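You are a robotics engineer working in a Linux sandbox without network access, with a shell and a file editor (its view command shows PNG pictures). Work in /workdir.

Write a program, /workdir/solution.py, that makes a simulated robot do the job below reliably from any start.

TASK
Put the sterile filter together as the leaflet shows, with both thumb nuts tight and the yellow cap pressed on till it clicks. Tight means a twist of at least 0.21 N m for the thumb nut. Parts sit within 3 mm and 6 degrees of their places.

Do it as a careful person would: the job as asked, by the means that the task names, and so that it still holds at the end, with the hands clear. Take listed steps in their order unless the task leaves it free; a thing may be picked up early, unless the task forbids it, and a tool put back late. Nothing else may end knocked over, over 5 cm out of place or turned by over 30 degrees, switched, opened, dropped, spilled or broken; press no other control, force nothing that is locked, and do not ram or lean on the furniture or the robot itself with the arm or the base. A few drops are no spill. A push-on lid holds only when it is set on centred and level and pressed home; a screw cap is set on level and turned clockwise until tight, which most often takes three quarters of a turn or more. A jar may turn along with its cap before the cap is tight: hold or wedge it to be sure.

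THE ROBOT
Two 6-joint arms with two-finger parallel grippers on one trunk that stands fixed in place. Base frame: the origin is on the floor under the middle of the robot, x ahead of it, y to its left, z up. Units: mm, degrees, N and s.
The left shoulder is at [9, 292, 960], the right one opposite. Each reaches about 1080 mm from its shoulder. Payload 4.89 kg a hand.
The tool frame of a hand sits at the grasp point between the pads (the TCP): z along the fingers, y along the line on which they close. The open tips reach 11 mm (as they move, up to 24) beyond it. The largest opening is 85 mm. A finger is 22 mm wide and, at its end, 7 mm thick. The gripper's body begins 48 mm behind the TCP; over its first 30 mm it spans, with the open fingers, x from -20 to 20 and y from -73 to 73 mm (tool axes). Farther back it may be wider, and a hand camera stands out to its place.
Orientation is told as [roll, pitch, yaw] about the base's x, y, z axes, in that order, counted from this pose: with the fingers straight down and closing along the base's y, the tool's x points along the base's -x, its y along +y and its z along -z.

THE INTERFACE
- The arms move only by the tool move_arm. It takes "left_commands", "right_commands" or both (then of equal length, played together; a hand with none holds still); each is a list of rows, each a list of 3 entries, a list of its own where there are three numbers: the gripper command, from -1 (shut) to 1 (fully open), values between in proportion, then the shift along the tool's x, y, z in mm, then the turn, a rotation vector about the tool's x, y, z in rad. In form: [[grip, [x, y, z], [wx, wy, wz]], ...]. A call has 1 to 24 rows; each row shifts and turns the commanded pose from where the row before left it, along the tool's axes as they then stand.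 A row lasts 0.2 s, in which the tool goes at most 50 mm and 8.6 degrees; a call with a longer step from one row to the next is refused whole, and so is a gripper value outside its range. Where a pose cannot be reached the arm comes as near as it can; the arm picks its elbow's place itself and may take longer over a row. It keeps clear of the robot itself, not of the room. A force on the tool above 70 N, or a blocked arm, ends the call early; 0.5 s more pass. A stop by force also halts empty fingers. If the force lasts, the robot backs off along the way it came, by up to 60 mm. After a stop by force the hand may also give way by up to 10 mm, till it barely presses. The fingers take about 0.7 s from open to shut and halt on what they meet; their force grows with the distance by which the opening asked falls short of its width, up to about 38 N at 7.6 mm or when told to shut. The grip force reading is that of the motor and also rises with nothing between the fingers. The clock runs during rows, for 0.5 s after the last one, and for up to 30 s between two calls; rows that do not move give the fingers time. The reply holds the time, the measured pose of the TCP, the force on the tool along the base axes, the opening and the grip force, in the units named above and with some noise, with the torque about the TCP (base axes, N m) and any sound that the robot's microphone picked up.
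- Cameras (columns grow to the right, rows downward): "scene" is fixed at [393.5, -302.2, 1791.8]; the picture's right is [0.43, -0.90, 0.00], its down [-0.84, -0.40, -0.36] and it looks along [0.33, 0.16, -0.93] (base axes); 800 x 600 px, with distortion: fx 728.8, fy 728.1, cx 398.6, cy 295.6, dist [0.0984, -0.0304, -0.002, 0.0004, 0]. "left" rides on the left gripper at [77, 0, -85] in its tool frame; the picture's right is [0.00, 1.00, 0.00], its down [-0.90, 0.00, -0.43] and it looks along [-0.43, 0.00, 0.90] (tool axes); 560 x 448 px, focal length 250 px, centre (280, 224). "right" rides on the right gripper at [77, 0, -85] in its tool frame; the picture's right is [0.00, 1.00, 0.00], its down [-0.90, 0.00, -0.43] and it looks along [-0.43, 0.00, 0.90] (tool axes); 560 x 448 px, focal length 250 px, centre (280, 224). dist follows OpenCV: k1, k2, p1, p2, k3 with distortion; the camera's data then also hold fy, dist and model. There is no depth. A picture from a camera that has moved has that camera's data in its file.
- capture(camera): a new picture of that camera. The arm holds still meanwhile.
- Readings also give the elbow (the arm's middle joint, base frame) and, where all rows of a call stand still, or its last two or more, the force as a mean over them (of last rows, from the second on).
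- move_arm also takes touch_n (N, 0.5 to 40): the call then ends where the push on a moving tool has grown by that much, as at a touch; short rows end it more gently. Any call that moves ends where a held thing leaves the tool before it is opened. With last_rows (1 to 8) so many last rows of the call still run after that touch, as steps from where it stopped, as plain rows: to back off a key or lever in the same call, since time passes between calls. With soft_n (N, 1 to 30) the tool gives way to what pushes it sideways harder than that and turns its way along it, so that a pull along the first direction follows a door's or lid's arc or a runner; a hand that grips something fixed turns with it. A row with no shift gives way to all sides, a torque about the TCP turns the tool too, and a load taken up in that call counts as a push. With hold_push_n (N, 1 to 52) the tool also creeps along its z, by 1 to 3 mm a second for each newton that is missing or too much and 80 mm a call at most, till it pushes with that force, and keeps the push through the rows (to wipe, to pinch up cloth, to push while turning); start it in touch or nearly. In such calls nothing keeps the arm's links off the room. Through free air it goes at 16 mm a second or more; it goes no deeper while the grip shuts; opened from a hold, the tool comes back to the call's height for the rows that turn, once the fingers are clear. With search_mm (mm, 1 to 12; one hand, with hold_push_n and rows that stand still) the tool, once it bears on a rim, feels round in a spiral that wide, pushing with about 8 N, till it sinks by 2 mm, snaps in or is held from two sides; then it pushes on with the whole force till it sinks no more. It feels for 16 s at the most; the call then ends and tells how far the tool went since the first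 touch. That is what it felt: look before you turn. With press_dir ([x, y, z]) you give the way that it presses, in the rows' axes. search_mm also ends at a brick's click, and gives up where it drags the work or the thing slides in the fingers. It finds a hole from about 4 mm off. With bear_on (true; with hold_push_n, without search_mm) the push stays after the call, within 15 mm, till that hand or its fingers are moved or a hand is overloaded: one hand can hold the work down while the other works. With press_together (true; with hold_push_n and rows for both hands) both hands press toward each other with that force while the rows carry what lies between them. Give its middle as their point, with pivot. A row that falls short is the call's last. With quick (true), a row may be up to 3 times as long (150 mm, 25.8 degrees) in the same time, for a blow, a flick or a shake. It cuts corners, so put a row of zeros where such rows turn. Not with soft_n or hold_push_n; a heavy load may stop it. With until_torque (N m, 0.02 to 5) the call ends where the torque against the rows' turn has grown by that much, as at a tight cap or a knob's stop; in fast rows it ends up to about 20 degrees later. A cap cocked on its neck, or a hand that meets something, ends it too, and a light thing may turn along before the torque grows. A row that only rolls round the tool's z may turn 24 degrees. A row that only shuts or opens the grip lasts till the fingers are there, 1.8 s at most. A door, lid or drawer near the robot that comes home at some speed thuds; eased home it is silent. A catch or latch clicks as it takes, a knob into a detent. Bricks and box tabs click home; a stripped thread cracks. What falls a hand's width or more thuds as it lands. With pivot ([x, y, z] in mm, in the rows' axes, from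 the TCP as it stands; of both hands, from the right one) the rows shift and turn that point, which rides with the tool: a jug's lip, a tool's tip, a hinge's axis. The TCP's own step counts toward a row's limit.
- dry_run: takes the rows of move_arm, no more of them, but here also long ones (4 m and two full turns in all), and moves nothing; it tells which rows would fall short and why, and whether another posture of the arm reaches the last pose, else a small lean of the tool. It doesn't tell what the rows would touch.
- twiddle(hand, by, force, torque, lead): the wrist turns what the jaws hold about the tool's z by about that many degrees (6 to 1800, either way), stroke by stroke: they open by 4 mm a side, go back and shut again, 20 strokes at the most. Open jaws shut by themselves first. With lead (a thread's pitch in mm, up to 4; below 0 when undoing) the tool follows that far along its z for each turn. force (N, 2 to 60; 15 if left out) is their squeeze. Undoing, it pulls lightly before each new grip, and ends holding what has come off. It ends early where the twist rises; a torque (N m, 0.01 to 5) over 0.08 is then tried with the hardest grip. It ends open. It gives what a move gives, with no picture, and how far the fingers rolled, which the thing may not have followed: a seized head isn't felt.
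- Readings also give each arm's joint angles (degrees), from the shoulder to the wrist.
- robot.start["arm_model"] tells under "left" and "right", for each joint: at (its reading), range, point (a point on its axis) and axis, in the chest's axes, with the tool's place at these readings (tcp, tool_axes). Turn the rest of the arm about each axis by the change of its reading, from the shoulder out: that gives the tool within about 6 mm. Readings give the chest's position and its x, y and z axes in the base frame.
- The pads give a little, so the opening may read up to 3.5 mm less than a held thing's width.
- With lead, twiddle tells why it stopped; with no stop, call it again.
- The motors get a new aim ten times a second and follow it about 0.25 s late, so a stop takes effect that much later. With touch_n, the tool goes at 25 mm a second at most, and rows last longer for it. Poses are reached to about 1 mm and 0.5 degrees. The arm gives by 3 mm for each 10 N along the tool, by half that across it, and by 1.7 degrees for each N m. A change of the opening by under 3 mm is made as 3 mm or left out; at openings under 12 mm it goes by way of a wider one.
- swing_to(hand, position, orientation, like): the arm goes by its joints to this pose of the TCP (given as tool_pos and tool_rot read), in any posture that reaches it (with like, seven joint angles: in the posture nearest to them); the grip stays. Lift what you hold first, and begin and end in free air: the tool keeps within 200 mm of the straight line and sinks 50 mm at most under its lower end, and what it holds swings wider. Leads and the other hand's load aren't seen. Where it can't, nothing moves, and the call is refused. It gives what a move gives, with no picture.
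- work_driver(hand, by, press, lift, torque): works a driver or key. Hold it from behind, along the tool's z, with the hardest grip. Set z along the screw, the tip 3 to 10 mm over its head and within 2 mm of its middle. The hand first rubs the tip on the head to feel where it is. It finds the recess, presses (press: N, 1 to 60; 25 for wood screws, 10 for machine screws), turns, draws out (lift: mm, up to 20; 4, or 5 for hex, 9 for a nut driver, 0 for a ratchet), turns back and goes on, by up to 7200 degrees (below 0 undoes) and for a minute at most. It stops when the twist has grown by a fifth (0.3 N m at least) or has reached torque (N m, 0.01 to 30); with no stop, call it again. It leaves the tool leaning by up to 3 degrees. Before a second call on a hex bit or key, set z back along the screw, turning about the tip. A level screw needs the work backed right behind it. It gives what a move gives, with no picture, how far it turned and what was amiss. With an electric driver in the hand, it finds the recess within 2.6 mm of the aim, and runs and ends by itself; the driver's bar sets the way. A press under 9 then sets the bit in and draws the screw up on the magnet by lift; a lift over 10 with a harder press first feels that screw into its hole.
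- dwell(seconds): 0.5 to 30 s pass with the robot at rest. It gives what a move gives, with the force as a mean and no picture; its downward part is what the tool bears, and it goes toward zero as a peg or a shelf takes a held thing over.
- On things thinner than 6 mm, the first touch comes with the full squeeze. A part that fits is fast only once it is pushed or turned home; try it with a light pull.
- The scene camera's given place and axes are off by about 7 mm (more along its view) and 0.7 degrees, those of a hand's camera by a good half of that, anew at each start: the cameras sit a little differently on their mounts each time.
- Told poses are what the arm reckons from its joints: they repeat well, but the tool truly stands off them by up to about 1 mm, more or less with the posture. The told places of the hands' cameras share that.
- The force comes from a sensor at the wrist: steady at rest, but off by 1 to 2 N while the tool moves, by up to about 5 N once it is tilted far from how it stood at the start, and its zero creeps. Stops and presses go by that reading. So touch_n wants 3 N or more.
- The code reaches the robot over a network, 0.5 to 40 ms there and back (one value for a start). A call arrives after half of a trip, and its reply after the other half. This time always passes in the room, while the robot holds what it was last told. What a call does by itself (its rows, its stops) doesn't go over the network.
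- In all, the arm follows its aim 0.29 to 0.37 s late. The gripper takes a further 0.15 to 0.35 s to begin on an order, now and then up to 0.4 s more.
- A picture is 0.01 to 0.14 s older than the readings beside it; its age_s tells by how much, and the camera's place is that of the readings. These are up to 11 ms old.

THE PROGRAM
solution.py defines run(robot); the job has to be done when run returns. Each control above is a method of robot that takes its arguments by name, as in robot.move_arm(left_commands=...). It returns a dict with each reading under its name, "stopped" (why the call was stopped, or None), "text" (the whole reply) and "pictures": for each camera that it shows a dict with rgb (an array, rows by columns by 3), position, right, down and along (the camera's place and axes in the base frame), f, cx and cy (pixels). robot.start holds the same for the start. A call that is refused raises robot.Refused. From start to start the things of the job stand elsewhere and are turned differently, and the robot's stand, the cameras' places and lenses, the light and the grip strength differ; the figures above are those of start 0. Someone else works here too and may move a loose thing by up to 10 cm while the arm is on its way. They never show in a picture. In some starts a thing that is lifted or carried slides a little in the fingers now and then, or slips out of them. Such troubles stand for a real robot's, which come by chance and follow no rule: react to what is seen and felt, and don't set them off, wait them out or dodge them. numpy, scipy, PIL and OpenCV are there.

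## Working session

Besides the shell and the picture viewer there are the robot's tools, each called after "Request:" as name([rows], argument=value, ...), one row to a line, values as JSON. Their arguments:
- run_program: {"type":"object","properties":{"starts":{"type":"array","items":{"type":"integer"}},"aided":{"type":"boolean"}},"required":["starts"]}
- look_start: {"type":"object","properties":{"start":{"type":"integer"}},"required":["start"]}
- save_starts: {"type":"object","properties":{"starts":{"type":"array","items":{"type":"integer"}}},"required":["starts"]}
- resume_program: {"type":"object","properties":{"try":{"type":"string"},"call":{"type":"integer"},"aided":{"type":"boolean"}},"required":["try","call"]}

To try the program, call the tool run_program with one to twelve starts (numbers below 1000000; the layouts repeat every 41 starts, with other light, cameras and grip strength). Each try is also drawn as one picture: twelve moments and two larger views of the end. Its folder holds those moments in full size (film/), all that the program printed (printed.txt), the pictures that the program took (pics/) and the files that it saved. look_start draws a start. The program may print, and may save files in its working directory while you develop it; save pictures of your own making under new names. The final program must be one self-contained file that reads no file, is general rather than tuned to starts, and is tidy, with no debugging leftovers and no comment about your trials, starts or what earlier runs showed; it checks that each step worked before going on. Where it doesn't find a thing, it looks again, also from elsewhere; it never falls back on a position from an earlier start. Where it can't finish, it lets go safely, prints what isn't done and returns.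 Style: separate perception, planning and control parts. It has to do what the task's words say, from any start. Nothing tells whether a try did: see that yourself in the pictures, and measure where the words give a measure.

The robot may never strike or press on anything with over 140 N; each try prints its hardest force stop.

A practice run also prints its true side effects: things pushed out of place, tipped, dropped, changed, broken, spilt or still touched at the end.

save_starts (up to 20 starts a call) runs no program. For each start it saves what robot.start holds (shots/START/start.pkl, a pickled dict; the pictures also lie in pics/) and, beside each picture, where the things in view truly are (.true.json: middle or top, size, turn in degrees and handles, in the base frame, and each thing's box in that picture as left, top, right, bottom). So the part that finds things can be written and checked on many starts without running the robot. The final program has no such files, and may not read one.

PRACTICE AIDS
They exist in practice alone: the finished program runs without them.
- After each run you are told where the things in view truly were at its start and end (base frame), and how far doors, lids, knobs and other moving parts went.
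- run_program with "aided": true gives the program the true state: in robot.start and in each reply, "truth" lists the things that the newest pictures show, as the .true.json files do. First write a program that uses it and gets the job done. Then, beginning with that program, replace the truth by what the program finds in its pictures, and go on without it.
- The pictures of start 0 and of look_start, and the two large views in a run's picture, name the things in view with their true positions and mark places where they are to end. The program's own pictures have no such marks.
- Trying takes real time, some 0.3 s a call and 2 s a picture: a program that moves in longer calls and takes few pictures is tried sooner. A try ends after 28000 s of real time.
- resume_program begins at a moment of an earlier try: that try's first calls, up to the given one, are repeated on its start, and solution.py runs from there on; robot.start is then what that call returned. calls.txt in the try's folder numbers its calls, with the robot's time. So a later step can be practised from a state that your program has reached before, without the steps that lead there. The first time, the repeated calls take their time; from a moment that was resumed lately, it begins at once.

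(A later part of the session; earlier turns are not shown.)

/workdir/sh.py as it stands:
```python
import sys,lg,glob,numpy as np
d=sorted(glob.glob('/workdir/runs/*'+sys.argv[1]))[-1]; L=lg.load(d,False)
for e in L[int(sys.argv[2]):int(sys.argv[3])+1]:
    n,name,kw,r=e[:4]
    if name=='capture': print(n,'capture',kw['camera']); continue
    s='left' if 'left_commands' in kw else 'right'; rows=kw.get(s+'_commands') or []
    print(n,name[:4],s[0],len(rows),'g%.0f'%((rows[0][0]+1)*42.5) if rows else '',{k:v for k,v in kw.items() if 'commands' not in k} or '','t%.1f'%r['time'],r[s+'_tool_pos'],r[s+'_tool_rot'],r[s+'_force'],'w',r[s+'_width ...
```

```bash
cd /workdir && cat src/d_world.py src/f_control.py
```

```text
LEAST_SCORE = {BASE: 0.6, PLATE: 0.72, RING: 0.45}


@dataclass(eq=False)
class Part:
    kind: Kind
    frame: Frame = None     # None while it is in a hand or its place is unknown
    offset: float = 0.0     # of its seat along the base
    fitted: bool = False
    tumbled: bool = False   # it may lie any way up, or on other things

    def features(self):
        """The convex solids that stand out above the main body, in the part's frame."""
        if self.kind is PLATE:
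            return [post(11, 10, NIPPLE_HEIGHT)]
        if self.kind is BASE:
            nozzle = box_corners((-5, 5), (-54, 54), (22, 34))
            studs = [post(COLLAR_RADIUS, 14, STUD_HEIGHT, x) for x in (-STUD_OFFSET, STUD_OFFSET)]
            return studs + [post(CUP_RADIUS, 14, CUP_HEIGHT), nozzle]
        return []

    def shape(self):
        return [prism(polygon(self.kind), 0, self.kind.height)] + self.features()


class World:
    """What is known of the table and the things on it."""

    def __init__(self):
        self.height = BENCH_HEIGHT
        self.low = self.high = self.leaflet = None
        self.base = Part(BASE)
        self.parts = [Part(kind) for kind in ORDER]
        self.plate = self.parts[ORDER.index(PLATE)]
        for nut, side in zip((part for part in self.parts if part.kind is NUT), (-1, 1)):
            nut.offset = side * STUD_OFFSET

    def placed(self):
        return [part for part in [self.base] + self.parts if part.frame is not None]

    def solids(self, *without):
        """The things on the table as convex solids."""
        solids = [part.frame.outer(solid) for part in self.placed() if part not in without for solid in part.shape()]
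        return solids + ([] if self.leaflet is None else [leaflet_corners(self.leaflet)])

    def studs(self):
        return [self.base.frame.outer(stud) for stud in self.base.features()[:2]]

    def seat(self, part):
        return self.base.frame @ Frame.upright(part.offset, 0, part.kind.seat)

    def map_table(self, views):
        self.low, self.high, self.leaflet = find_table(views, self.height)

    def measure(self, part, views, frame, reach=6.0):
        """The fit of a part that stands on the table near this frame."""
        hidden = self.solids(part) + [frame.outer(solid) for solid in part.features()]
        return fit_outline(views, part.kind, frame, hidden, reach=reach)

    def sight(self, part, views, near=None, within=140.0):
        """The frame of a part that stands on the table in any of these views, or None."""
        low, high = self.low - 2, self.high + 2
        if near is not None:
            low, high = np.maximum(low, near.origin[:2] - within), np.minimum(high, near.origin[:2] + within)
        leaflet = self.solids(*self.placed())
        others = [other for other in self.placed() if other is not part and not other.fitted]
        best = (0.0, None)
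        for view in views if (low < high).all() else []:
            for score, frame in spot(view, part.kind, low, high, self.height, leaflet)[:4]:
                taken = any(depth_outside(other.kind, other.frame.inner(frame.origin)) < 5 for other in others)
                if taken or score < LEAST_SCORE.get(part.kind, 0.6):
                    continue
                fit = self.measure(part, [view], frame)
                merit = score + fit.support * fit.visible + 0.3 * min(view.scale(frame.origin), 1.0)
                if near is not None:
                    merit -= np.linalg.norm(frame.origin[:2] - near.origin[:2]) / 300
                if fit.support > 0.55 and fit.visible > 0.4 and merit > best[0]:
                    best = (merit, fit.frame)
        return best[1]

    def seek(self, part, views):
        """Points at which a tumbled part may lie, on the table or on the filter, likeliest first."""
        grid = plan_grid(self.low, self.high, 4).reshape(-1, 2)
        on_table = np.c_[grid, np.full(len(grid), self.height)]
        on_base = on_table[depth_outside(BASE, self.base.frame.inner(on_table)) < 10]
        places = np.concatenate([(on_table if z < 30 else on_base) + z * UP for z in range(9, 165, 6)])
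        unlike = [other for other in self.placed() if other is part or other.kind.colour != part.kind.colour]
        backdrop = [box_corners(*np.c_[self.low + 8, self.high - 8], [self.height]),
                    self.base.frame.outer(prism(polygon(BASE), 0, STUD_HEIGHT))]
        return colour_blobs(views, part.kind, places, backdrop, self.solids(*unlike))

    def note_pose(self, part, frame):
        """Takes in where a part was seen: on its seat, upright on the table, or neither."""
        kind, seat = part.kind, self.seat(part)
        top = seat.inner(frame.outer(kind.height * UP)) - kind.height * UP
        cocked = np.hypot(*frame.axes[2, :2] * (kind.length, kind.width)) / 2
        level = frame.axes[2, 2] > np.cos(np.radians(14)) and cocked < 5
        turned = 0 if kind.is_round else wrapped(frame.yaw - seat.yaw, 180)
        travel = SEAT_TRAVEL.get(kind, 0)
        over_table = lowest_point(kind, frame) - self.height
        part.fitted = level and np.hypot(*top[:2]) < 2.8 and -4.5 < top[2] < travel + 4.5 and abs(turned) < 4
        part.tumbled = not part.fitted and not (level and over_table < 3)
        dbg("noted", kind.name, top, "%.1f %.1f" % (cocked, over_table), part.fitted, part.tumbled)
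        if part.fitted:
            part.frame = seat @ Frame(np.clip(top[2], 0, travel) * UP)
        elif part.tumbled:
            part.frame = Frame(frame.origin - over_table * (over_table < 3) * UP, frame.axes)
        else:
            part.frame = Frame.upright(*frame.outer(kind.height * UP)[:2], self.height, frame.yaw)

    def calibrate_on_base(self, views):
        """Calibrates the views' camera and measures the table's height. False if the views disagree."""
        base, sightings = self.base, []
        drain = base.frame.outer([0, 0, DRAIN_HEIGHT])
        for view in views:
            frame = base.frame if view.camera.calibrated else self.sight(base, [view], base.frame)
            pixel = frame and find_drain(view, frame, [frame.outer(stud) for stud in base.features()[:2]])
            if pixel is not None:
                sightings.append((view, drain, pixel))
        if len(sightings) < 6:
            return False
        shift, misses = calibrate(views[0].camera, sightings, points_known=False)
        dbg("calib", len(views), misses, drain + shift, views[0].camera.error)
        if (misses < 0.6).sum() < max(6, len(misses) - 2):
            return False
        self.height += shift[2]
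        base.frame = self.measure(base, views, Frame(base.frame.origin + shift, base.frame.axes)).frame
        return True

    def calibrate_on_parts(self, views):
        """Calibrates the views' camera on things that the other camera has measured."""
        sightings = []
        for view, part in itertools.product(views, self.placed()):
            seen, top = self.sight(part, [view], part.frame, within=28), part.kind.height * UP
            if seen is not None:
                sightings.append((view, part.frame.origin + top, view.project(seen.origin + top)))
        calibrate(views[0].camera, sightings, points_known=True)

    def track(self, view):
        """Follows the loose parts that this view shows well; those that are gone become unknown."""
        for part in [part for part in self.parts if part.frame is not None and not part.fitted]:
            if view.scale(part.frame.origin) > 0.7:
                fit = self.measure(part, [view], part.frame)
                if fit.visible > 0.85 and fit.support < 0.25:
                    part.frame = self.sight(part, [view], part.frame)

    def measure_filter(self, views, hidden=()):
        base = self.base
        hidden = [*hidden, *self.solids(base), *map(base.frame.outer, base.features())]
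        return fit_outline(views, BASE, base.frame, hidden, stiffness=0.5)

    def filter_has_moved(self, view, load_corners):
        fit = self.measure_filter([view], [load_corners])
        dbg("moved?", "%.1f %.2f %.2f" % (displacement(BASE, self.base.frame, fit.frame), fit.support, fit.visible))
        return fit.visible > 0.2 and (fit.support < 0.6 or displacement(BASE, self.base.frame, fit.frame) > 3)

    def follow_filter(self, views):
        """Corrects the filter's place. False if it is not about where it was."""
        fit = self.measure_filter(views)
        dbg("filter", fit.frame.origin[:2], "%.2f %.2f %.2f" % (fit.frame.yaw, fit.support, fit.visible), fit.doubt)
        there = fit.support > 0.7 and fit.doubt.max() < 0.7
        if there:
            self.move_filter(fit.frame)
        return there

    def move_filter(self, frame):
        before = self.base.frame
        self.base.frame = Frame.upright(*frame.origin, before.yaw + wrapped(frame.yaw - before.yaw, 180))
        for part in self.parts:
            if part.fitted:
                part.frame = self.base.frame @ before.inverse() @ part.frame


# ======================================================================================
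# Control
# ======================================================================================

MOST_ROWS = 24


class Dropped(Trouble):
    """A held part has left the fingers."""


class Bumped(Trouble):
    """The arm has met something that it did not expect."""


class Hand:
    """One arm with its gripper and camera."""

    def __init__(self, robot, side):
        self.robot, self.side = robot, side
        self.reply = robot.start
        self.camera = Camera()
        self.sounds = ""
        self.asked_opening = self.opening
        self.commanded = self.frame

    def reading(self, name):
        return np.array(self.reply[f"{self.side}_{name}"], float)

    @property
    def opening(self):
        return float(np.clip(self.reading("width"), 0, 85))

    @property
    def frame(self):
        axes = Rotation.from_euler("xyz", self.reading("tool_rot"), degrees=True).as_matrix() * (-1, 1, -1)
        return Frame(self.reading("tool_pos"), axes)

    def aim_of(self, frame):
        """A frame near the present one as an aim, with the yaw counted as the wrist is wound."""
        yaw, pitch, _ = Rotation.from_matrix(frame.axes * (-1, 1, -1)).as_euler("ZYX", degrees=True)
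        joints = self.reading("joint angles")
        wound = (joints[0] - joints[-1]) * MIRROR[self.side][1]
        return np.r_[frame.origin, wound + wrapped(yaw - wound), pitch]

    @property
    def aim(self):
        return self.aim_of(self.frame)

    def look(self):
        picture = self.robot.capture(camera=self.side)["pictures"][self.side]
        return View(self.camera, picture, self.reading("tool_pos"), self.opening)

    def _send(self, frames, **options):
        """Plays one row for each frame. True if the call ended at a touch or twist that was asked for."""
        rows, grip = [], self.asked_opening / 42.5 - 1
        for before, after in zip([self.commanded] + frames, frames):
            step = before.inverse() @ after
            rows.append([grip, step.origin.round(4).tolist(), Rotation.from_matrix(step.axes).as_rotvec().round(7).tolist()])
        self.reply = self.robot.move_arm(**{f"{self.side}_commands": rows}, **options)
        stopped = self.reply["stopped"]
        self.commanded = self.frame if stopped else frames[-1]
        self.sounds += self.reply.get("heard") or ""
        if stopped and "left the tool" in stopped:
            raise Dropped(stopped)
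        if stopped and "asked" not in stopped and "search_mm" not in options:
            raise Bumped(stopped)
        return bool(stopped)

    def move(self, aim, stride=36.0, **options):
        """Goes straight to an aim, easing in and out. True if a touch that was asked for ended it early."""
        for _ in range(2):
            start = self.aim_of(self.commanded)
            length = max(effort(start, aim) / stride, np.linalg.norm((aim - start)[3:]) / 8)
            if options:
                shares = np.linspace(0, 1, int(length) + 2)[1:]
            else:
                rows = np.arange(int(length) + 3)
                speeds = np.minimum(np.minimum(rows, rows[::-1]) + 1, 3)
                shares = np.r_[np.cumsum(speeds) / speeds.sum(), 1]
            frames = [tool_frame(start + (aim - start) * share) for share in shares]
            for first in range(0, len(frames), MOST_ROWS):
                if self._send(frames[first:first + MOST_ROWS], **options):
                    return True
            if self._catch_up() < 8:
                return False
        raise Bumped(f"the {self.side} arm fell short of its aim")

    def _catch_up(self):
        """Draws the commanded pose, which can only be reckoned, toward the measured one. Returns their distance."""
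        miss = self.commanded.inverse() @ self.frame
        turn = Rotation.from_matrix(miss.axes).as_rotvec(degrees=True)
        only_friction = np.linalg.norm(miss.origin) < 2 and np.linalg.norm(turn) < 0.8
        self.commanded = self.commanded.nudged(0.6 * np.r_[miss.origin, turn]) if only_friction else self.frame
        return np.linalg.norm(miss.origin)

    def settle(self, aim, point=(0, 0, 20), tolerance=0.3):
        """Works off what friction in the joints leaves of the way, as measured at a point of the tool."""
        for _ in range(5):
            miss = self.frame.outer(point) - tool_frame(aim).outer(point)
            if np.linalg.norm(miss * (1, 1, 0.3)) < tolerance and abs(self.aim[3] - aim[3]) < tolerance:
                break
            self.move(aim)

    def grip(self, opening):
        self.asked_opening = float(np.clip(opening, 0, 85))
        self._send([self.commanded])

    def feel_round(self, push):
        """Lets a held part that rests on a rim find its way in."""
        self._send([self.commanded] * 4, hold_push_n=push, search_mm=4)
        self.commanded = self.frame

    def twiddle(self, degrees, torque):
        """Screws on what is between the fingers. True once it takes this torque."""
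        self.reply = self.robot.twiddle(hand=self.side, by=degrees, lead=THREAD_PITCH, torque=torque)
        self.commanded, self.asked_opening = self.frame, self.opening
        return "torque asked" in (self.reply["stopped"] or "")
```

```bash
cd /workdir && cat src/g_job.py
```

```text
# ======================================================================================
# The job
# ======================================================================================

NUT_TORQUE, LEAST_NUT_TORQUE = 0.32, 0.26
MOST_TRIES = 8


@dataclass
class Load:
    """A part in a hand."""
    part: Part
    grasp: Grasp
    frame: Frame        # in the tool frame


class Handler:
    """Moves the hands about the table, and finds, takes and puts down parts."""

    def __init__(self, robot):
        self.hands = {side: Hand(robot, side) for side in MIRROR}
        self.right, self.left = self.hands["right"], self.hands["left"]
        self.world = World()
        self.load = None

    # ---- getting about ----

    @property
    def carrier(self):
        return self.hands[self.load.grasp.side]

    def body(self, hand):
        balls = hand_balls(hand.opening)
        if self.load and hand is self.carrier:
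            balls = np.r_[balls, part_balls(self.load.part.kind, self.load.frame)]
        return balls

    def follow(self, hand, way):
        for aim in way:
            if effort(hand.aim, aim) > 2:
                hand.move(aim, 26.0 if self.load else 38.0)

    def travel(self, hand, goal):
        self.follow(hand, Space(self.world).route(hand.side, hand.aim, goal, self.body(hand)))

    def park(self, hand):
        if effort(hand.aim, PARKED[hand.side]) > 10:
            self.travel(hand, PARKED[hand.side])

    def use(self, side):
        """The hand of this side, with the other one out of its way."""
        self.park(self.left if side == "right" else self.right)
        return self.hands[side]

    def look_from(self, hand, aims, margin=25):
        """A view from each of these aims, or from as near to it as there is room."""
        for aim in aims:
            aim = Space(self.world).within_reach(hand.side, aim, self.body(hand), margin)
            if aim is not None:
                self.travel(self.use(hand.side), aim)
                yield hand.look()

    # ---- finding things ----

    def survey(self):
        """Maps the table, calibrates the cameras and finds the parts."""
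        world, views = self.world, {}
        for hand, first in ((self.left, (600, 100, 1080, 0, -15)), (self.right, (600, -310, 1080, 0, -15))):
            hand.move(np.array([min(hand.aim[0], first[0]), *first[1:3], 0, 0], float))
            hand.move(np.array(first, float))
            views[hand] = [hand.look()]
        world.map_table(views[self.left] + views[self.right])
        self.travel(self.left, lookouts(world, "left")[0])
        views[self.left].append(self.left.look())
        views[self.right] += self.look_from(self.right, lookouts(world, "right")[:2], 40)
        world.base.frame = world.sight(world.base, views[self.right][1:]) or self.search_base()
        close_views = self.calibrate_right()
        world.map_table(views[self.right] + close_views)
        for part in world.parts:
            part.frame = world.sight(part, views[self.right] + close_views[::4])
        world.calibrate_on_parts(views[self.left])
        world.map_table(views[self.right] + close_views + views[self.left])
        for part in world.parts:
            part.frame = part.frame or world.sight(part, views[self.left]) or self.search(part)
        dbg("table", world.low, world.high, world.height, self.right.camera.error, self.left.camera.error)
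        dbg([(p.kind.name, p.frame.origin[:2].round(1).tolist()) for p in world.placed()])

    def calibrate_right(self):
        """Finds the right camera's mounting error and the table's height from views of the base's drain."""
        world, hand = self.world, self.right
        for _ in range(3):
            views = list(self.look_from(hand, calibration_aims(world.base.frame), 28))
            if world.calibrate_on_base(views):
                aims = close_up_aims(Space(world), world.base.frame, self.body(hand), hand.aim)
                views += self.look_from(hand, aims, TRAVEL_MARGIN)
                if world.calibrate_on_base(views):
                    return views
            world.base.frame = self.search_base()
        raise Trouble("the camera could not be calibrated")

    def search(self, part):
        """The frame of a part that stands upright anywhere on the table, or None."""
        views = (view for hand in self.hands.values() for view in self.look_from(hand, lookouts(self.world, hand.side)))
        return next(filter(None, (self.world.sight(part, [view]) for view in views)), None)

    def search_base(self):
        frame = self.search(self.world.base)
        if frame is None:
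            raise Trouble("the base is not to be found")
        return frame

    def examine(self, part, place):
        """Looks from all sides for a part that lies any way up near this place. True if it is there."""
        world, space = self.world, Space(self.world)
        aims = {hand: aims_around(space, hand.side, place, hand_balls(85)) for hand in self.hands.values()}
        hand = self.right if len(aims[self.right]) >= min(3, len(aims[self.left])) else self.left
        hand.grip(85)
        views = list(self.look_from(hand, aims[hand], TRAVEL_MARGIN))
        frame = find_pose(views, part.kind, place, world.solids()) if len(views) > 1 else None
        if frame is None or lowest_point(part.kind, frame) < world.height - 6:
            return False
        world.note_pose(part, frame)
        return True

    def find(self, part):
        """Finds a part whose place is unknown, however it lies."""
        world, views = self.world, []
        if part.kind is PLATE or not part.tumbled:
            part.frame = self.search(part)
            part.tumbled = part.frame is None
            if not part.tumbled:
                return
        self.locate_filter()
        for hand in self.hands.values():
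            views += self.look_from(hand, lookouts(world, hand.side))
            for view in views:
                world.track(view)
            places = world.seek(part, views) + [world.seat(part).outer(part.kind.height / 2 * UP)]
            if any(self.examine(part, place) for place in places):
                return
        raise Hopeless(f"the {part.kind.name} is not to be found")

    def locate_filter(self, part=None):
        """Measures where the filter stands now, in two views that also show this part of it. Returns the views."""
        world, hand = self.world, self.use("right")
        for _ in range(4):
            aims = plan_overlooks(world, (part or world.base).frame.origin, self.body(hand), hand.aim)
            views = list(self.look_from(hand, aims, TRAVEL_MARGIN))
            if world.follow_filter(views):
                return views
            world.move_filter(world.sight(world.base, views, world.base.frame) or self.search_base())
        raise Trouble("the base could not be measured")

    # ---- handling parts ----

    def take(self, part, plan):
        """Grips a part as the plan says, planning anew while it is seen elsewhere. False if there is no plan."""
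        world, confirmed = self.world, False
        for _ in range(MOST_TRIES):
            grasp = plan(Space(world, part), part.kind, part.frame)
            if grasp is None:
                return False
            hand, expected = self.use(grasp.side), part.frame
            hand.grip(grasp.opening)
            self.travel(hand, grasp.before)
            if not confirmed and not part.tumbled:
                view = hand.look()
                part.frame = world.sight(part, [view], expected)
                dbg("take", part.kind.name, grasp.side, grasp.aim, grasp.opening, expected.origin[:2], part.frame and part.frame.origin[:2])
                world.track(view)
            if part.frame is None:
                part.frame = expected
                part.frame = self.search_base() if part is world.base else self.search(part)
                if part.frame is None:
                    raise Trouble(f"the {part.kind.name} is gone")
                confirmed = displacement(part.kind, expected, part.frame) < 4
            elif displacement(part.kind, expected, part.frame) < 4:
                self.close_on(part, adapted(grasp, part.kind, expected, part.frame))
                return True
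        raise Trouble(f"the {part.kind.name} does not stay in one place")

    def close_on(self, part, grasp):
        """Goes in from before the grasp and grips. If it meets something or the width is wrong, it backs out."""
        hand, frame, part.frame = self.hands[grasp.side], part.frame, None
        if hand.move(grasp.aim, 5.0, touch_n=7):
            hand.move(shifted(hand.aim, 2 * UP), 2.0)
        else:
            hand.settle(grasp.aim, tolerance=0.6)
        if np.linalg.norm((hand.aim - grasp.aim)[:3]) < 4:
            held = hand.frame.inverse() @ frame
            hand.grip(grasp.hold.width - 9)
            dbg("gripped", grasp.side, grasp.aim, grasp.tip_by, hand.opening, hand.reading("grasp_force"), held.origin)
            if -4 < hand.opening - grasp.hold.width < 1.5:
                held.origin[1] -= held.outer(grasp.hold.height * UP)[1]
                self.load = Load(part, grasp, held)
                return
            hand.grip(grasp.opening)
        part.frame, part.tumbled = (frame, False) if part is self.world.base else (None, True)
        hand.move(grasp.before)
        raise Trouble(f"the {part.kind.name} could not be gripped")

    def lift(self):
        hand = self.carrier
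        hand.move(plan_lift(Space(self.world), hand.side, self.load.grasp.aim, self.body(hand)), 20.0)

    def let_go(self, opening, away):
        """Opens the fingers where the load stands and backs off to an aim."""
        hand, part = self.carrier, self.load.part
        frame, self.load = hand.frame @ self.load.frame, None
        part.frame = Frame.upright(*frame.origin[:2], self.world.height, frame.yaw)
        hand.grip(opening)
        hand.move(away, 20.0)

    def set_down(self, keep_off=0.0):
        """Puts the load on a free place, at least this far from the base."""
        hand, load, space = self.carrier, self.load, Space(self.world)
        there = plan_set_down(self.world, load.part, load.grasp, load.frame, keep_off)
        trip = hand.side, hand.aim, shifted(there.aim, CARRY_HEIGHT * UP), self.body(hand)
        self.follow(hand, space.low_route(*trip) or space.route(*trip))
        hand.move(shifted(there.aim, -6 * UP), 1.5, touch_n=4)
        self.let_go(there.opening, there.before)
        if load.part.tumbled:
            place, load.part.frame = (tool_frame(there.aim) @ load.frame).outer(load.part.kind.height / 2 * UP), None
            self.examine(load.part, place)

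    def fetch(self, part, keep_off=0.0):
        """Brings a part nearer, and nearer to upright."""
        if not self.take(part, plan_fetch):
            raise Hopeless(f"the {part.kind.name} lies where no hand can grip it")
        self.lift()
        self.set_down(keep_off)

    def note_drop(self):
        """Counts the load as lying anywhere, and takes the empty hand away."""
        if self.load:
            hand, load, self.load = self.carrier, self.load, None
            if load.part is self.world.base:
                frame = hand.frame @ load.frame
                load.part.frame = Frame.upright(*frame.origin[:2], self.world.height, frame.yaw)
            else:
                load.part.tumbled = True
            hand.grip(load.grasp.hold.width + RELEASE_PLAY)
            hand.move(shifted(hand.aim, 40 * UP), 5.0, touch_n=10)


class Job(Handler):
    """The steps of the leaflet."""

    def draw_base_near(self):
        """Slides the base toward the robot until the right hand can stand over both studs."""
        world = self.world
        for _ in range(2 * MOST_TRIES):
            if studs_in_reach(world.base.frame):
                return
            for part in world.parts:
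                if part.frame is None:
                    self.find(part)
            shift, blockers = plan_base_shift(world)
            if blockers:
                self.fetch(blockers[0], keep_off=np.linalg.norm(shift) + 35)
            elif self.take(world.base, partial(plan_grasp, pitches=range(-30, 31, 3))):
                grasp = self.load.grasp
                self.right.move(shifted(grasp.aim, shift), 4.0, touch_n=25)
                self.let_go(grasp.opening, self.right.aim + grasp.before - grasp.aim)
                self.locate_filter()
            else:
                break
        raise Hopeless("the base cannot be brought within reach")

    def bring_over_seat(self):
        """Lifts the load and carries it to just above its seat, watching how it sits in the fingers."""
        world, hand, load = self.world, self.right, self.load
        kind = load.part.kind
        gripped = measure_held(hand.look(), kind, load.frame)
        self.lift()
        seating, way = plan_carry(world, load.part, load.frame, hand.aim)
        dbg("way", np.array([hand.aim] + way + seating.entry[1::2]).round().astype(int).tolist())
        self.follow(hand, way)
        if displacement(kind, gripped, measure_held(hand.look(), kind, gripped)) > 2:
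            raise Trouble(f"the {kind.name} has slid in the fingers")
        self.follow(hand, seating.entry)
        view = hand.look()
        now = measure_held(view, kind, gripped)
        if world.filter_has_moved(view, (view.tool @ now).outer(load.part.shape()[0])):
            self.follow(hand, seating.entry[::-1])
            raise Trouble("the filter has been moved")
        if displacement(kind, gripped, now) > 2:
            seating.aim = shifted(seating.aim, view.tool.axes @ (gripped.origin - now.origin))
        hand.settle(np.r_[seating.aim[:2], seating.entry[-1][2:]], load.frame.origin)
        return seating

    def place(self):
        """Sets the load on its seat."""
        hand, part = self.right, self.load.part
        seating = self.bring_over_seat()
        hand.move(shifted(seating.aim, -4 * UP), 1.2, touch_n=5)
        dbg("seat", part.kind.name, hand.aim - seating.aim, hand.reading("force"))
        if hand.aim[2] - seating.aim[2] > 1.5:
            hand.feel_round(8)
            dbg("felt", hand.aim - seating.aim, hand.reply["stopped"])
        if hand.aim[2] - seating.aim[2] > 6:
            self.follow(hand, seating.entry[::-1])
            raise Trouble(f"the {part.kind.name} does not go onto its seat")
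        self.let_go(self.load.grasp.hold.width + RELEASE_PLAY, seating.away)
        part.frame, part.fitted = self.world.seat(part) @ Frame(SEAT_TRAVEL.get(part.kind, 0) * UP), True

    def inspect(self, part):
        """Checks from two sides that a part is on its seat. Returns how far it has yet to go down."""
        world, views = self.world, self.locate_filter(part)
        frame, borne_out = fit_pose(views, part.kind, [part.frame] * 8, world.solids(part), 3.0, faces=(1,))
        world.note_pose(part, frame)
        if not (borne_out and part.fitted):
            part.frame, part.fitted, part.tumbled = None, False, True
            raise Trouble(f"the {part.kind.name} is not seen on its seat")
        return part.frame.origin[2] - world.seat(part).origin[2]

    def tighten(self, nut):
        """Screws down a nut that sits on its stud."""
        world, hand = self.world, self.use("right")
        aim = plan_fastening(world, nut, HOLDS[NUT][0].height - PAD_DEPTH + 1, NUT.width)
        home = aim[2] - (nut.frame.origin - world.seat(nut).origin)[2]
        hand.grip(NUT.width + 16)
        self.travel(hand, over_studs(world, aim))
        tight = False
        if not hand.move(aim, 5.0, touch_n=7):
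            for degrees, torque in [(900, NUT_TORQUE)] * 3 + [(150, LEAST_NUT_TORQUE)]:
                hand.settle(np.r_[aim[:2], max(hand.aim[2], home), aim[3:]], tolerance=0.4)
                tight = hand.twiddle(degrees, torque)
                dbg("twiddle", hand.reply["stopped"], hand.reply.get("fingers rolled"), hand.aim - aim)
                if tight:
                    break
        hand.move(over_studs(world, np.r_[hand.aim[:4], 0]), 20.0)
        if self.inspect(nut) > 3:
            self.loosen(nut)
            raise Trouble("the thumb nut has not gone down its thread")
        if not tight:
            raise Trouble("the thumb nut is not tight")

    def loosen(self, nut):
        """Backs a nut off its thread, so that it can be started again."""
        world, hand = self.world, self.right
        aim = plan_fastening(world, nut, HOLDS[NUT][0].height - PAD_DEPTH + 1, NUT.width)
        engaged = world.height + THREAD_START - nut.frame.origin[2]
        self.travel(hand, over_studs(world, aim))
        if not hand.move(aim, 5.0, touch_n=7):
            hand.twiddle(-360 * (engaged / THREAD_PITCH + 1), 2 * NUT_TORQUE)
            hand.grip(NUT.width + 16)
        hand.move(over_studs(world, np.r_[hand.aim[:4], 0]), 20.0)
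        self.inspect(nut)

    def press(self, cap):
        """Presses the cap home with the shut fingertips."""
        world, hand = self.world, self.use("right")
        aim = plan_fastening(world, cap, CAP.height, 0)
        hand.grip(0)
        self.travel(hand, over_studs(world, aim))
        for force in (26, 38):
            hand.settle(shifted(aim, 6 * UP), tolerance=0.5)
            if "snap" not in hand.sounds:
                hand.move(shifted(aim, -18 * UP), 0.8, touch_n=force)
                dbg("press", hand.aim - aim, hand.reading("force"), hand.sounds)
        hand.move(over_studs(world, aim), 20.0)
        hand.grip(85)
        self.inspect(cap)
        if "snap" not in hand.sounds:
            raise Trouble("the cap has not clicked")

    def fit(self, part):
        """Does the leaflet's step for a part, from wherever the part is."""
        for _ in range(MOST_TRIES):
            self.draw_base_near()
            if part.frame is None:
                self.find(part)
            if part.fitted:
                break
            if not part.tumbled and self.take(part, plan_grasp):
                self.right.sounds = ""
                self.place()
                self.inspect(part)
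            else:
                self.fetch(part)
        if not part.fitted:
            raise Trouble(f"the {part.kind.name} could not be stood within reach")
        if part.kind is NUT:
            self.tighten(part)
        elif part.kind is CAP:
            self.press(part)

    def persist(self, step):
        """Does a step, and after a trouble frees the hand, looks where the filter is and tries again."""
        dropped = False
        for attempt in range(MOST_TRIES):
            try:
                if dropped:
                    self.note_drop()
                elif self.load:
                    self.set_down()
                if attempt and self.right.camera.calibrated:
                    self.locate_filter()
                return step()
            except Trouble as trouble:
                print("Trying again:", trouble)
                dropped = isinstance(trouble, Dropped)
        raise Hopeless("a step has failed again and again")

    def withdraw(self):
        """Puts down what is held and takes both hands out of the way."""
        with suppress(Trouble):
            if self.load:
                self.set_down()
        with suppress(Trouble):
            if self.load:
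                self.carrier.move(shifted(self.carrier.aim, -200 * UP), 4.0, touch_n=5)
                self.note_drop()
        for hand in self.hands.values():
            with suppress(Trouble):
                self.park(hand)


def run(robot):
    job = Job(robot)
    to_do = list(job.world.parts)
    first_nut = to_do[ORDER.index(NUT)]
    to_do.insert(ORDER.index(CAP), first_nut)   # it is tried once more when the second one is tight
    try:
        job.persist(job.survey)
        while to_do:
            job.persist(partial(job.fit, to_do[0]))
            del to_do[0]
        print("The filter is assembled.")
    except Hopeless as reason:
        print(f"Stopped because {reason}. Not done:", ", ".join(part.kind.name for part in dict.fromkeys(to_do)))
    if job.world.low is not None:
        job.withdraw()
```

```bash
cd /workdir && cat recorder.py dev.py summ.py dl.sh build.sh; cat tmp/t12.py; ls runs | tail -20; ls shots | wc -l
```

```text
# ---- development only: records every call ----
import pickle as _pk, time as _tm
class _Rec:
    def __init__(s, robot):
        s._r = robot; s.start = robot.start; s.Refused = robot.Refused; s._f = open('log.pkl', 'wb'); s._n = 0
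        s._put('start', {}, robot.start)
    def _put(s, name, kw, r):
        r = dict(r)
        r['pictures'] = {k: dict(v, rgb=cv2.imencode('.png', v['rgb'], [cv2.IMWRITE_PNG_COMPRESSION, 1])[1]) for k, v in r.get('pictures', {}).items()}
        _pk.dump((s._n, name, kw, r, _tm.time()), s._f); s._f.flush(); s._n += 1
    def __getattr__(s, name):
        f = getattr(s._r, name)
        def call(**kw):
            r = f(**kw); s._put(name, kw, r); return r
        return call
_run = run
def run(robot):
    rec = _Rec(robot)
    import builtins, traceback
    np.set_printoptions(precision=2, suppress=True, linewidth=250)
    f = open('dbg.txt', 'w')
    def dbg(*a):
        builtins.print('#%d' % (rec._n - 1), *a, file=f, flush=True)
    def both(*a):
        dbg(*a); builtins.print('#%d' % (rec._n - 1), *a)
    globals()['dbg'] = dbg; globals()['print'] = both
    look = Hand.look; st = open('state.pkl', 'wb'); init = Job.__init__; jobs = []
    def init2(s, r): init(s, r); jobs.append(s)
    def look2(h):
        v = look(h); w = jobs[0].world; ld = jobs[0].load; fr = lambda f: f and (f.origin.copy(), f.axes.copy())
        _pk.dump(dict(n=rec._n - 1, side=h.side, err=h.camera.error, cal=h.camera.calibrated, hue=h.camera.table_hue, tcp=v.tool.origin, w=v.opening, height=w.height, low=w.low, high=w.high, leaflet=fr(w.leaflet),
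                      parts=[(fr(p.frame), p.fitted) for p in [w.base] + w.parts], load=ld and (([w.base] + w.parts).index(ld.part), fr(ld.frame))), st); st.flush()
        return v
    Hand.look = look2; Job.__init__ = init2
    try: _run(rec)
    except Exception: dbg(traceback.format_exc()); raise
import glob,sys,pickle
sys.path.insert(0,'/workdir')
for f in sorted(glob.glob('/workdir/src/*.py')): exec(compile(open(f).read(),f,'exec'))
import lg
from mont import montage
np.set_printoptions(precision=2,suppress=True,linewidth=200)
def old_views(d,cal=True):
    cam=Camera(); L=pickle.load(open(f'/workdir/runs/{d}/log.pkl','rb'))
    if cal: cam.error=np.load('/workdir/tmp/cal1.npy')[3:]; cam.calibrated=True
    for l in L:
        if 'right_tool_pos' not in l[2]:
            p=l[1]; R=np.array([p['right'],p['down'],p['along']]).T@CAMERA_AXES.T; l[2]['right_tool_pos']=p['position']-R@CAMERA_PLACE; l[2]['right_width']=85
    return [(l[0],View(cam,l[1],l[2]['right_tool_pos'],l[2]['right_width']),l[3] if len(l)>3 else None) for l in L]
def log_views(d):
    cams={'left':Camera(),'right':Camera()}; out=[]; T={}
    for n,c,p,last,t in lg.shots(d):
        v=View(cams[c],p,last[c+'_tool_pos'],last[c+'_width']); v.n=n; v.side=c; v.truth=t; out.append(v)
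        for q in t or []: T[(q['name'],tuple(q.get('centre',[0])))]=q
    return out,list(T.values())
SURVEYS=sorted(glob.glob('/workdir/runs/009*')+glob.glob('/workdir/runs/010*'))
NAMES={BASE:'filter base',DISC:'porous support disc',RING:'membrane ring',BARREL:'filter barrel',SEAL:'stepped seal',PLATE:'head plate',NUT:'thumb nut',CAP:'inlet cap'}
def grey(a,lo=0,hi=1): return np.repeat((np.clip((a-lo)/(hi-lo),0,1)*255).astype(np.uint8)[...,None],3,2)
def edge(v,m):
    im=(255*(v.rgb/255.)**0.6).astype(np.uint8); e=cv2.morphologyEx(m,cv2.MORPH_GRADIENT,np.ones((2,2)))>0; im[e]=(255,0,255); return im
def draw(v,kind,frame,size=120,z=4,hidden=()):
    pts,_=outline(kind,frame.inner(v.eye().origin)); uv=v.project(frame.outer(pts)); c=((uv.min(0)+uv.max(0))/2).round()
    M=np.array([[z,0,size*z/2-c[0]*z],[0,z,size*z/2-c[1]*z]],float); im=cv2.warpAffine((255*(v.rgb/255.)**0.7).astype(np.uint8),M,(int(size*z),int(size*z)),flags=cv2.INTER_CUBIC)
    ok=sample(v.clear(hidden),uv)>.99
    for p,o in zip(uv,ok): cv2.circle(im,tuple((M@[*p,1]).round().astype(int)),1,(255,0,255) if o else (0,255,255),-1)
    return im
def fit_dims(kind,groups,iters=10):
    """groups: list of [frame, [(view,hidden)...]]; frames and RIMS are fitted together"""
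    free=(0,1) if kind.is_round else (0,1,5); moves=np.eye(6)[list(free)]; nf=len(free)
    D=np.array(RIMS[kind],float); D0=D.copy(); nd=D.size
    lay=[[(v,cv2.GaussianBlur(v.contrast(kind.colour),(0,0),0.7),v.clear(h)) for v,h in g[1]] for g in groups]
    for it in range(iters):
        win=3 if it<3 else 1.5; A=[];b=[];w=[]
        for gi,g in enumerate(groups):
            for l in lay[gi]:
                v=l[0]; RIMS[kind]=D; sl,off,wt,seen=edge_offsets(*l,kind,g[0],moves,win); e=g[0].inner(v.eye().origin)
                p,n=outline(kind,e); px=v.project(g[0].outer(p)); al=v.project(g[0].outer(p+0.1*np.cross(UP,n)))-px; al/=np.linalg.norm(al,axis=1,keepdims=True); out=al[:,::-1]*(-1,1)
                J=np.zeros((len(p),nd+nf*len(groups))); J[:,nd+gi*nf:nd+gi*nf+nf]=sl
                for j in range(nd):
                    E=D.copy(); E.flat[j]+=0.1; RIMS[kind]=E; J[:,j]=((v.project(g[0].outer(outline(kind,e)[0]))-px)*out).sum(1)/0.1
                A.append(J); b.append(off); w.append(wt/(1+(2*off/win)**2))
        A,b,w=map(np.concatenate,(A,b,w)); N=A.T@(A*w[:,None]); N+=np.eye(len(N))*0.3; x=np.linalg.solve(N,A.T@(w*b))*1.3
        D+=x[:nd].reshape(D.shape)
        for gi,g in enumerate(groups): g[0]=g[0].nudged(x[nd+gi*nf:nd+gi*nf+nf]@moves)
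    RIMS[kind]=D; print(kind.name,sum(len(g[1]) for g in groups),D.round(2).tolist(),'+-',np.sqrt(np.diag(np.linalg.inv(N)))[:nd]*0.3,'rms %.2f'%np.sqrt((w*b*b).sum()/w.sum()),groups[0][0].origin)
def world_n(n):
    lo,lp,ly,ps=pickle.load(open('/workdir/tmp/worlds.pkl','rb'))[n]; w=World(); w.low=lo; w.high=lo+(480,800); w.leaflet=Frame.upright(*lp,ly)
    for p,(o,y) in zip([w.base]+w.parts,ps): p.frame=Frame.upright(*o,y)
    return w
def why(sp,side,aim,body):
    arm,ok=arm_balls(side,aim[None]); B=np.r_[arm[0],np.c_[tool_frame(aim).outer(body[:,:3]),body[:,3]]]
    G=np.array([(f@np.c_[B[:,:3],np.ones(len(B))].T).max(0)-B[:,3] for f in sp.faces]); o=np.argsort(G.min(1))[:3]
    return ok[0],[(int(i),int(G[i].argmin()),round(float(G[i].min()),1),B[G[i].argmin()].round().tolist()) for i in o]
dbg=print
class Run:
    def __init__(s,d):
        s.d=d if '/' in d else sorted(glob.glob(f'/workdir/runs/*{d}'))[-1]; s.log=lg.load(s.d,False); s.st={}
        with open(s.d+'/state.pkl','rb') as f:
            while True:
                try: e=pickle.load(f); s.st[e['n']]=e
                except Exception: break
        s.ns=sorted(s.st)
    def view(s,n,final=False):
        e=s.st[n]; c=Camera(); ee=[q for q in s.st.values() if q['side']==e['side']][-1] if final else e
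        c.error,c.calibrated,c.table_hue=ee['err'],ee['cal'],e['hue']; p=dict(s.log[n][3]['pictures'][e['side']]); p['rgb']=cv2.imdecode(p['rgb'],1)
        return View(c,p,e['tcp'],e['w'])
    def world(s,n):
        e=s.st[n]; w=World(); F=lambda f:f and Frame(*f); w.height,w.low,w.high,w.leaflet=e['height'],e['low'],e['high'],F(e['leaflet'])
        for p,(f,fit) in zip([w.base]+w.parts,e['parts']): p.frame,p.fitted=F(f),fit
        w.load=e['load'] and (([w.base]+w.parts)[e['load'][0]],F(e['load'][1])); return w
    def truth(s,n,kind): return [q for q in s.log[n][3].get('truth') or [] if q['name']==NAMES[kind]]
def gam(v): return (255*(v.rgb/255.)**.7).astype(np.uint8)
import sys,glob,re,numpy as np
nums=lambda s:[float(x) for x in re.findall(r'-?\d+\.?\d*(?:e[-+]\d+)?',s)]
for d in sorted(glob.glob('/workdir/runs/%s*'%sys.argv[1])):
    L=[l.split(' ',1)[1].strip() for l in open(d+'/dbg.txt') if l.startswith('#') and ' ' in l]
    g=lambda k:[l for l in L if l.startswith(k)]
    N=np.array([nums(l)[:4] for l in g('noted') if 'True False' in l] or [[0]*4])
    print(d.split('/')[-1],'seat',[nums(l)[2] for l in g('seat')],'felt',[nums(l)[2] for l in g('felt')],'| tw',[('T' if 'asked' in l else '')+'%d'%nums(l)[0] for l in g('twiddle')],'| press',[(nums(l)[2],nums(l)[7],l.split(']')[-1]) for l in g('press')])
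    print('    noted xy %.1f z %.1f..%.1f cock %.1f'%(np.hypot(N[:,0],N[:,1]).max(),N[:,2].min(),N[N[:,2]<4.6,2].max(),N[:,3].max()),'edge min %.2f'%min([nums(l)[-2] for l in g('pose') if 'True' in l] or [0]),'moved %.1f s%.2f'%(max([nums(l)[0] for l in g('moved')] or [0]),min([nums(l)[1] for l in g('moved')] or [0])),'filter s%.2f d%.2f'%(min([nums(l)[3] for l in g('filter')] or [0]),max([max(nums(l)[5:]) for l in g('filter')] or [0])),'held s%.2f'%min([nums(l)[-1] for l in g('held')] or [0]),'takes',len(g('take')),'grips',len(g('gripped')))
#!/bin/sh
awk -v a=$2 -v b=$3 '{n=substr($1,2)+0} n>=a && n<=b' /workdir/runs/$1/dbg.txt | cut -c1-${4:-170}
#!/bin/sh
cd /workdir; cat src/*.py recorder.py > solution.py; python3 -m py_compile solution.py && wc -l solution.py
exec(open('/workdir/dev.py').read())
import time
from multiprocessing import Pool
W=pickle.load(open('/workdir/tmp/worlds.pkl','rb'))
def one(n):
    w=world_n(n); out=[]
    if not studs_in_reach(w.base.frame): return
    for p in w.parts:
        t=time.time(); sp=Space(w,p); g=plan_grasp(sp,p.kind,p.frame); tag=''
        if g is None:
            g=plan_fetch(sp,p.kind,p.frame)
            if g is None: out.append('NOFETCH'); p.frame,p.fitted=w.seat(p),True; continue
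            f=tool_frame(g.aim).inverse()@p.frame; th=plan_set_down(w,p,g,f,0); q=tool_frame(th.aim)@f; p.frame=Frame.upright(*q.origin[:2],w.height,q.yaw); tag='F '
            g=plan_grasp(sp,p.kind,p.frame)
        f=tool_frame(g.aim).inverse()@p.frame; body=np.r_[hand_balls(g.hold.width),part_balls(p.kind,f)]; p.frame=None
        th,a=plan_carry(w,p,f,plan_lift(sp,'right',g.aim,body)); e=th.entry[1:]; hover=e[-1]; d=(e[0]-hover)[:2]
        p.frame,p.fitted=w.seat(p),True; o=plan_overlooks(w,p.frame.origin,hand_balls(60),th.away)
        out.append(tag+'%d/%d r%d@%d x%d'%(len(a),max(q[2] for q in a)-g.aim[2],np.linalg.norm(d),np.degrees(np.arctan2(d[1],d[0])),e[0][2]-hover[2])+' %.0fs'%(time.time()-t))
    return str(n)+' '+' | '.join(out)
for r in Pool(2).imap(one,list(W)[:int(sys.argv[1])]):
    if r: print(r)
015_start25
015_start60
016_start13
016_start22
016_start4
016_start60
017_start13
018_start13
019_start19
019_start45
019_start48
019_start54
020_start1
020_start10
020_start8
020_start9
021_start11
021_start12
021_start3
021_start6
30
```

```bash
cd /workdir && ./build.sh; grep -h "table" runs/01[5-9]*/dbg.txt runs/02*/dbg.txt | cut -c1-90; grep -l "worlds.pkl" tmp/*.py *.py; ls shots; cat shots/3/pics/000_scene.true.json | head -60
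```

```text
1912 solution.py
#37 table [ 608. -632.] [1092.  176.] 739.6182726290348 [ 959.94 -248.65  739.62] 2.0 [ 1.
#38 table [ 700. -636.] [1192.  176.] 739.2110483572574 [1100.   -212.    739.21] 0.0 [  0
#37 table [ 700. -580.] [1192.  232.] 739.9989478725486 [1087.94 -188.65  740.  ] 2.0 [-1.
#37 table [ 560. -632.] [1044.  176.] 739.6110171039637 [ 948.   -216.    739.61] 0.0 [-0.
#37 table [ 608. -632.] [1092.  176.] 739.709559781974 [ 959.94 -248.65  739.71] 2.0 [ 1.7
#38 table [ 700. -636.] [1192.  176.] 738.8411553678912 [1100.   -212.    738.84] 0.0 [ 0.
#37 table [ 652. -684.] [1144.  128.] 739.4497405800884 [1043.94 -264.65  739.45] 2.0 [ 3.
#37 table [ 556. -632.] [1044.  180.] 740.2065422444888 [ 948.   -216.    740.21] 0.0 [-0.
#37 table [ 556. -632.] [1040.  176.] 739.0899311210165 [ 948.   -220.    739.09] 0.0 [-0.
#37 table [ 652. -680.] [1144.  128.] 740.7331824710332 [1043.94 -264.65  740.73] 2.0 [-6.
#37 table [ 652. -584.] [1144.  228.] 739.7643892795713 [1031.94 -203.35  739.76] -2.0 [-0
#37 table [ 608. -632.] [1096.  180.] 739.8169530483428 [ 959.77 -245.3   739.82] 4.0 [-2.
#37 table [ 700. -580.] [1192.  232.] 740.1668077244354 [-1.56 -1.28  6.89 -0.06  0.16 -0.
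#37 table [ 652. -584.] [1144.  228.] 739.7038449175807 [ 3.03  5.43  2.6  -0.34  0.05 -0.
#37 table [ 652. -580.] [1144.  244.] 739.1953456779866 [ 1.33 -0.38 -2.59  0.35 -0.19  0.
#37 table [ 700. -684.] [1196.  128.] 740.7915000708774 [ 3.45 -1.43  3.63 -0.47  0.1   0.
#37 table [ 560. -632.] [1044.  184.] 741.1395923323473 [-1.74  0.32 -0.6   0.16 -0.16 -0.
#38 table [ 700. -580.] [1192.  232.] 739.6864370254432 [-3.72  1.2  -0.06 -0.42  0.42  0.
#37 table [ 608. -588.] [1096.  228.] 739.9648897530243 [ 0.98  0.12  3.66 -0.16  0.1  -0.
#37 table [ 608. -632.] [1092.  184.] 739.3055070469527 [-1.6   2.46  5.31  0.13  0.15  0.
tmp/mkw.py
tmp/t12.py
tmp/t20.py
tmp/t6.py
tmp/t9.py
dev.py
0
1
10
11
12
13
14
15
16
17
18
19
2
20
21
22
23
24
25
26
27
28
29
3
4
5
6
7
8
9
{"time_s": 0.0, "things": [{"name": "filter base", "centre": [793.0, -58.0, 813.0], "size": [160.0, 103.0, 147.0], "yaw": 93.0, "tilt": 0, "foot_top_z": [740.0, 887.0], "box": [267, 246, 375, 315]}, {"name": "porous support disc", "centre": [684.0, 170.0, 747.0], "size": [46.0, 46.0, 14.0], "yaw": -17.0, "tilt": 0, "foot_top_z": [740.0, 754.0], "box": [164, 337, 193, 367]}, {"name": "membrane ring", "centre": [673.0, 28.0, 747.0], "size": [56.0, 56.0, 14.0], "yaw": -32.0, "tilt": 0, "foot_top_z": [740.0, 754.0], "box": [250, 337, 288, 374]}, {"name": "filter barrel", "centre": [826.0, 77.0, 767.0], "size": [56.0, 56.0, 55.0], "yaw": -170.0, "tilt": 0, "foot_top_z": [740.0, 795.0], "box": [215, 238, 258, 281]}, {"name": "stepped seal", "centre": [800.0, -336.0, 747.0], "size": [54.0, 54.0, 14.0], "yaw": -72.0, "tilt": 0, "foot_top_z": [740.0, 754.0], "box": [476, 255, 510, 288]}, {"name": "head plate", "centre": [684.0, -235.0, 754.0], "size": [148.0, 56.0, 28.0], "yaw": 103.0, "tilt": 0, "foot_top_z": [740.0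, 768.0], "box": [387, 317, 482, 371]}, {"name": "thumb nut", "centre": [971.0, -455.0, 748.0], "size": [30.0, 30.0, 16.0], "yaw": -59.0, "tilt": 0, "foot_top_z": [740.0, 756.0], "box": [548, 162, 568, 182]}, {"name": "thumb nut", "centre": [702.0, -424.0, 748.0], "size": [30.0, 30.0, 16.0], "yaw": 177.0, "tilt": 0, "foot_top_z": [740.0, 756.0], "box": [543, 318, 564, 338]}, {"name": "inlet cap", "centre": [852.0, -228.0, 749.0], "size": [20.0, 20.0, 18.0], "yaw": -52.0, "tilt": 0, "foot_top_z": [740.0, 758.0], "box": [419, 236, 432, 252]}, {"name": "track shoe", "centre": [495.0, 351.0, 768.0], "size": [38.0, 58.0, 56.0], "yaw": -95.0, "tilt": 0, "foot_top_z": [740.0, 796.0]}]}
```

```bash
cd /workdir && ./dl.sh 021_start3 545 600; python3 sh.py 021_start3 556 580
```

```text
#546 twiddle None 900.0 [-0.46 -0.17 -3.98 -0.2   0.6 ]
#548 twiddle None 900.0 [-0.76 -0.17 -6.38 -0.5   0.  ]
#553 twiddle the twist at the wrist rose to the torque asked for 370.0 [-0.36 -0.17 -7.38 31.1  -0.5 ]
#558 filter [795.31 -57.96] 93.43 1.00 0.49 [0.15 0.12 0.13]
#558 pose thumb nut 2 [ 798.1  -118.03  880.42] [0.05 0.02 1.  ] 0.74 1.00 True
#558 noted thumb nut [ 0.04  0.42 -0.55] 0.8 131.7 True False
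#561 Trying again: stopped in row 5 (right hand): the arm was blocked; the commanded pose is now the measured one
#566 filter [795.19 -58.17] 93.45 1.00 0.44 [0.14 0.09 0.11]
#570 take thumb nut right [ 971.43 -454.26  767.29  -65.     -6.  ] 48 [ 972.19 -455.91] [ 971.16 -455.17]
#577 gripped right [ 970.39 -453.52  767.29  -65.     -6.  ] 0 30.0 32.8 [-0.67  0.25 26.14]
#578 Trying again: stopped in row 4 (right hand): the arm was blocked; the commanded pose is now the measured one
#588 filter [795.35 -58.06] 93.47 1.00 0.44 [0.15 0.09 0.11]
#592 take thumb nut right [ 853.57 -344.36  767.38    0.      0.  ] 48 [ 853.57 -344.36] [ 852.93 -343.45]
#595 gripped right [ 852.93 -343.45  767.38    0.      0.  ] 0.0 30.0 34.1 [-0.18  0.24 27.03]
#596 held thumb nut [-0.   -0.16 -0.62] 0.6 0.83
#597 way [[853, -344, 786, 0, 0], [707, -230, 786, 0, 0], [650, 49, 786, -27, 0], [768, 73, 786, -27, 0], [768, 73, 926, -27, 0], [792, 2, 926, -27, 0]]
556 capture right
557 move r 11 g44  t1167.5 [799.2, -117.9, 942.3] [0.0, 0.0, -29.9] [0.0, -1.1, 0.4] w 44.1 0.1  
558 capture right
559 move r 1 g48  t1169.5 [799.2, -117.9, 942.3] [0.0, 0.0, -29.9] [0.1, -1.2, 0.2] w 48.1 0.0  
560 move r 13 g48  t1174.1 [900.2, -452.5, 825.8] [0.1, -6.2, -65.1] [0.4, -1.0, -0.3] w 48.1 0.1  
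561 move r 5 g48  t1175.5 [959.8, -452.8, 825.9] [-0.1, -6.1, -65.1] [0.0, -0.2, 0.0] w 48.1 0.1 row 5 (right hand): the arm was blocked; the commanded pose is n 
562 move r 5 g48  t1177.3 [889.7, -450.0, 825.8] [0.0, -6.1, -65.1] [0.1, -0.7, -0.3] w 48.1 0.0  
563 move r 14 g48  t1180.7 [810.3, -66.8, 942.3] [-0.2, -11.9, -30.0] [-0.4, -1.8, -0.6] w 48.1 0.0  
564 capture right
565 move r 11 g48  t1183.7 [810.4, -50.0, 942.0] [-0.3, -12.1, 30.2] [0.4, -0.8, -0.3] w 48.1 0.1  
566 capture right
567 move r 1 g48  t1185.0 [810.3, -49.9, 942.1] [-0.3, -12.1, 30.1] [0.3, -0.7, -0.5] w 48.1 0.1  
568 move r 15 g48  t1190.3 [901.4, -451.2, 824.2] [0.0, -5.8, -64.8] [0.0, 0.2, 0.7] w 48.1 0.0  
569 move r 5 g48  t1192.2 [971.5, -452.1, 825.8] [0.0, -5.9, -64.9] [-1.2, -0.7, 0.1] w 48.1 0.1  
570 capture right
571 move r 12 g48 {'touch_n': 7} t1195.3 [971.9, -452.2, 768.2] [0.1, -6.0, -65.0] [-0.1, -0.6, 0.5] w 48.1 0.1  
572 move r 4 g48  t1196.7 [970.7, -451.8, 766.4] [0.1, -5.9, -64.9] [-0.3, -0.8, 0.1] w 48.1 0.1  
573 move r 4 g48  t1198.1 [970.3, -451.9, 766.1] [0.0, -5.9, -64.8] [-0.2, -0.6, 0.2] w 48.1 0.0  
574 move r 4 g48  t1199.5 [970.1, -454.4, 766.5] [-0.2, -6.4, -65.0] [-0.3, -0.3, 0.3] w 48.1 0.0  
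575 move r 4 g48  t1200.9 [969.7, -452.2, 765.8] [-0.1, -5.9, -65.1] [-0.7, -1.6, 0.3] w 48.1 0.0  
576 move r 4 g48  t1202.3 [969.6, -452.2, 765.9] [-0.2, -5.9, -65.0] [-0.3, -1.3, 0.6] w 48.1 0.0  
577 move r 1 g21  t1203.5 [970.4, -452.4, 766.3] [0.1, -6.1, -65.1] [0.4, -0.9, 2.2] w 30.0 32.8  
578 move r 4 g21  t1204.7 [970.2, -451.0, 772.6] [0.2, -5.7, -64.9] [-0.2, -1.1, -0.5] w 30.0 32.1 row 4 (right hand): the arm was blocked; the commanded pose is n 
579 move r 11 g21  t1209.0 [899.7, -449.5, 953.5] [-0.1, -5.6, -64.9] [0.5, -0.6, -0.2] w 30.0 31.6  
580 move r 11 g21  t1211.9 [852.1, -341.8, 784.5] [0.0, -6.2, -64.9] [0.1, -0.7, 0.9] w 30.0 32.3  
```

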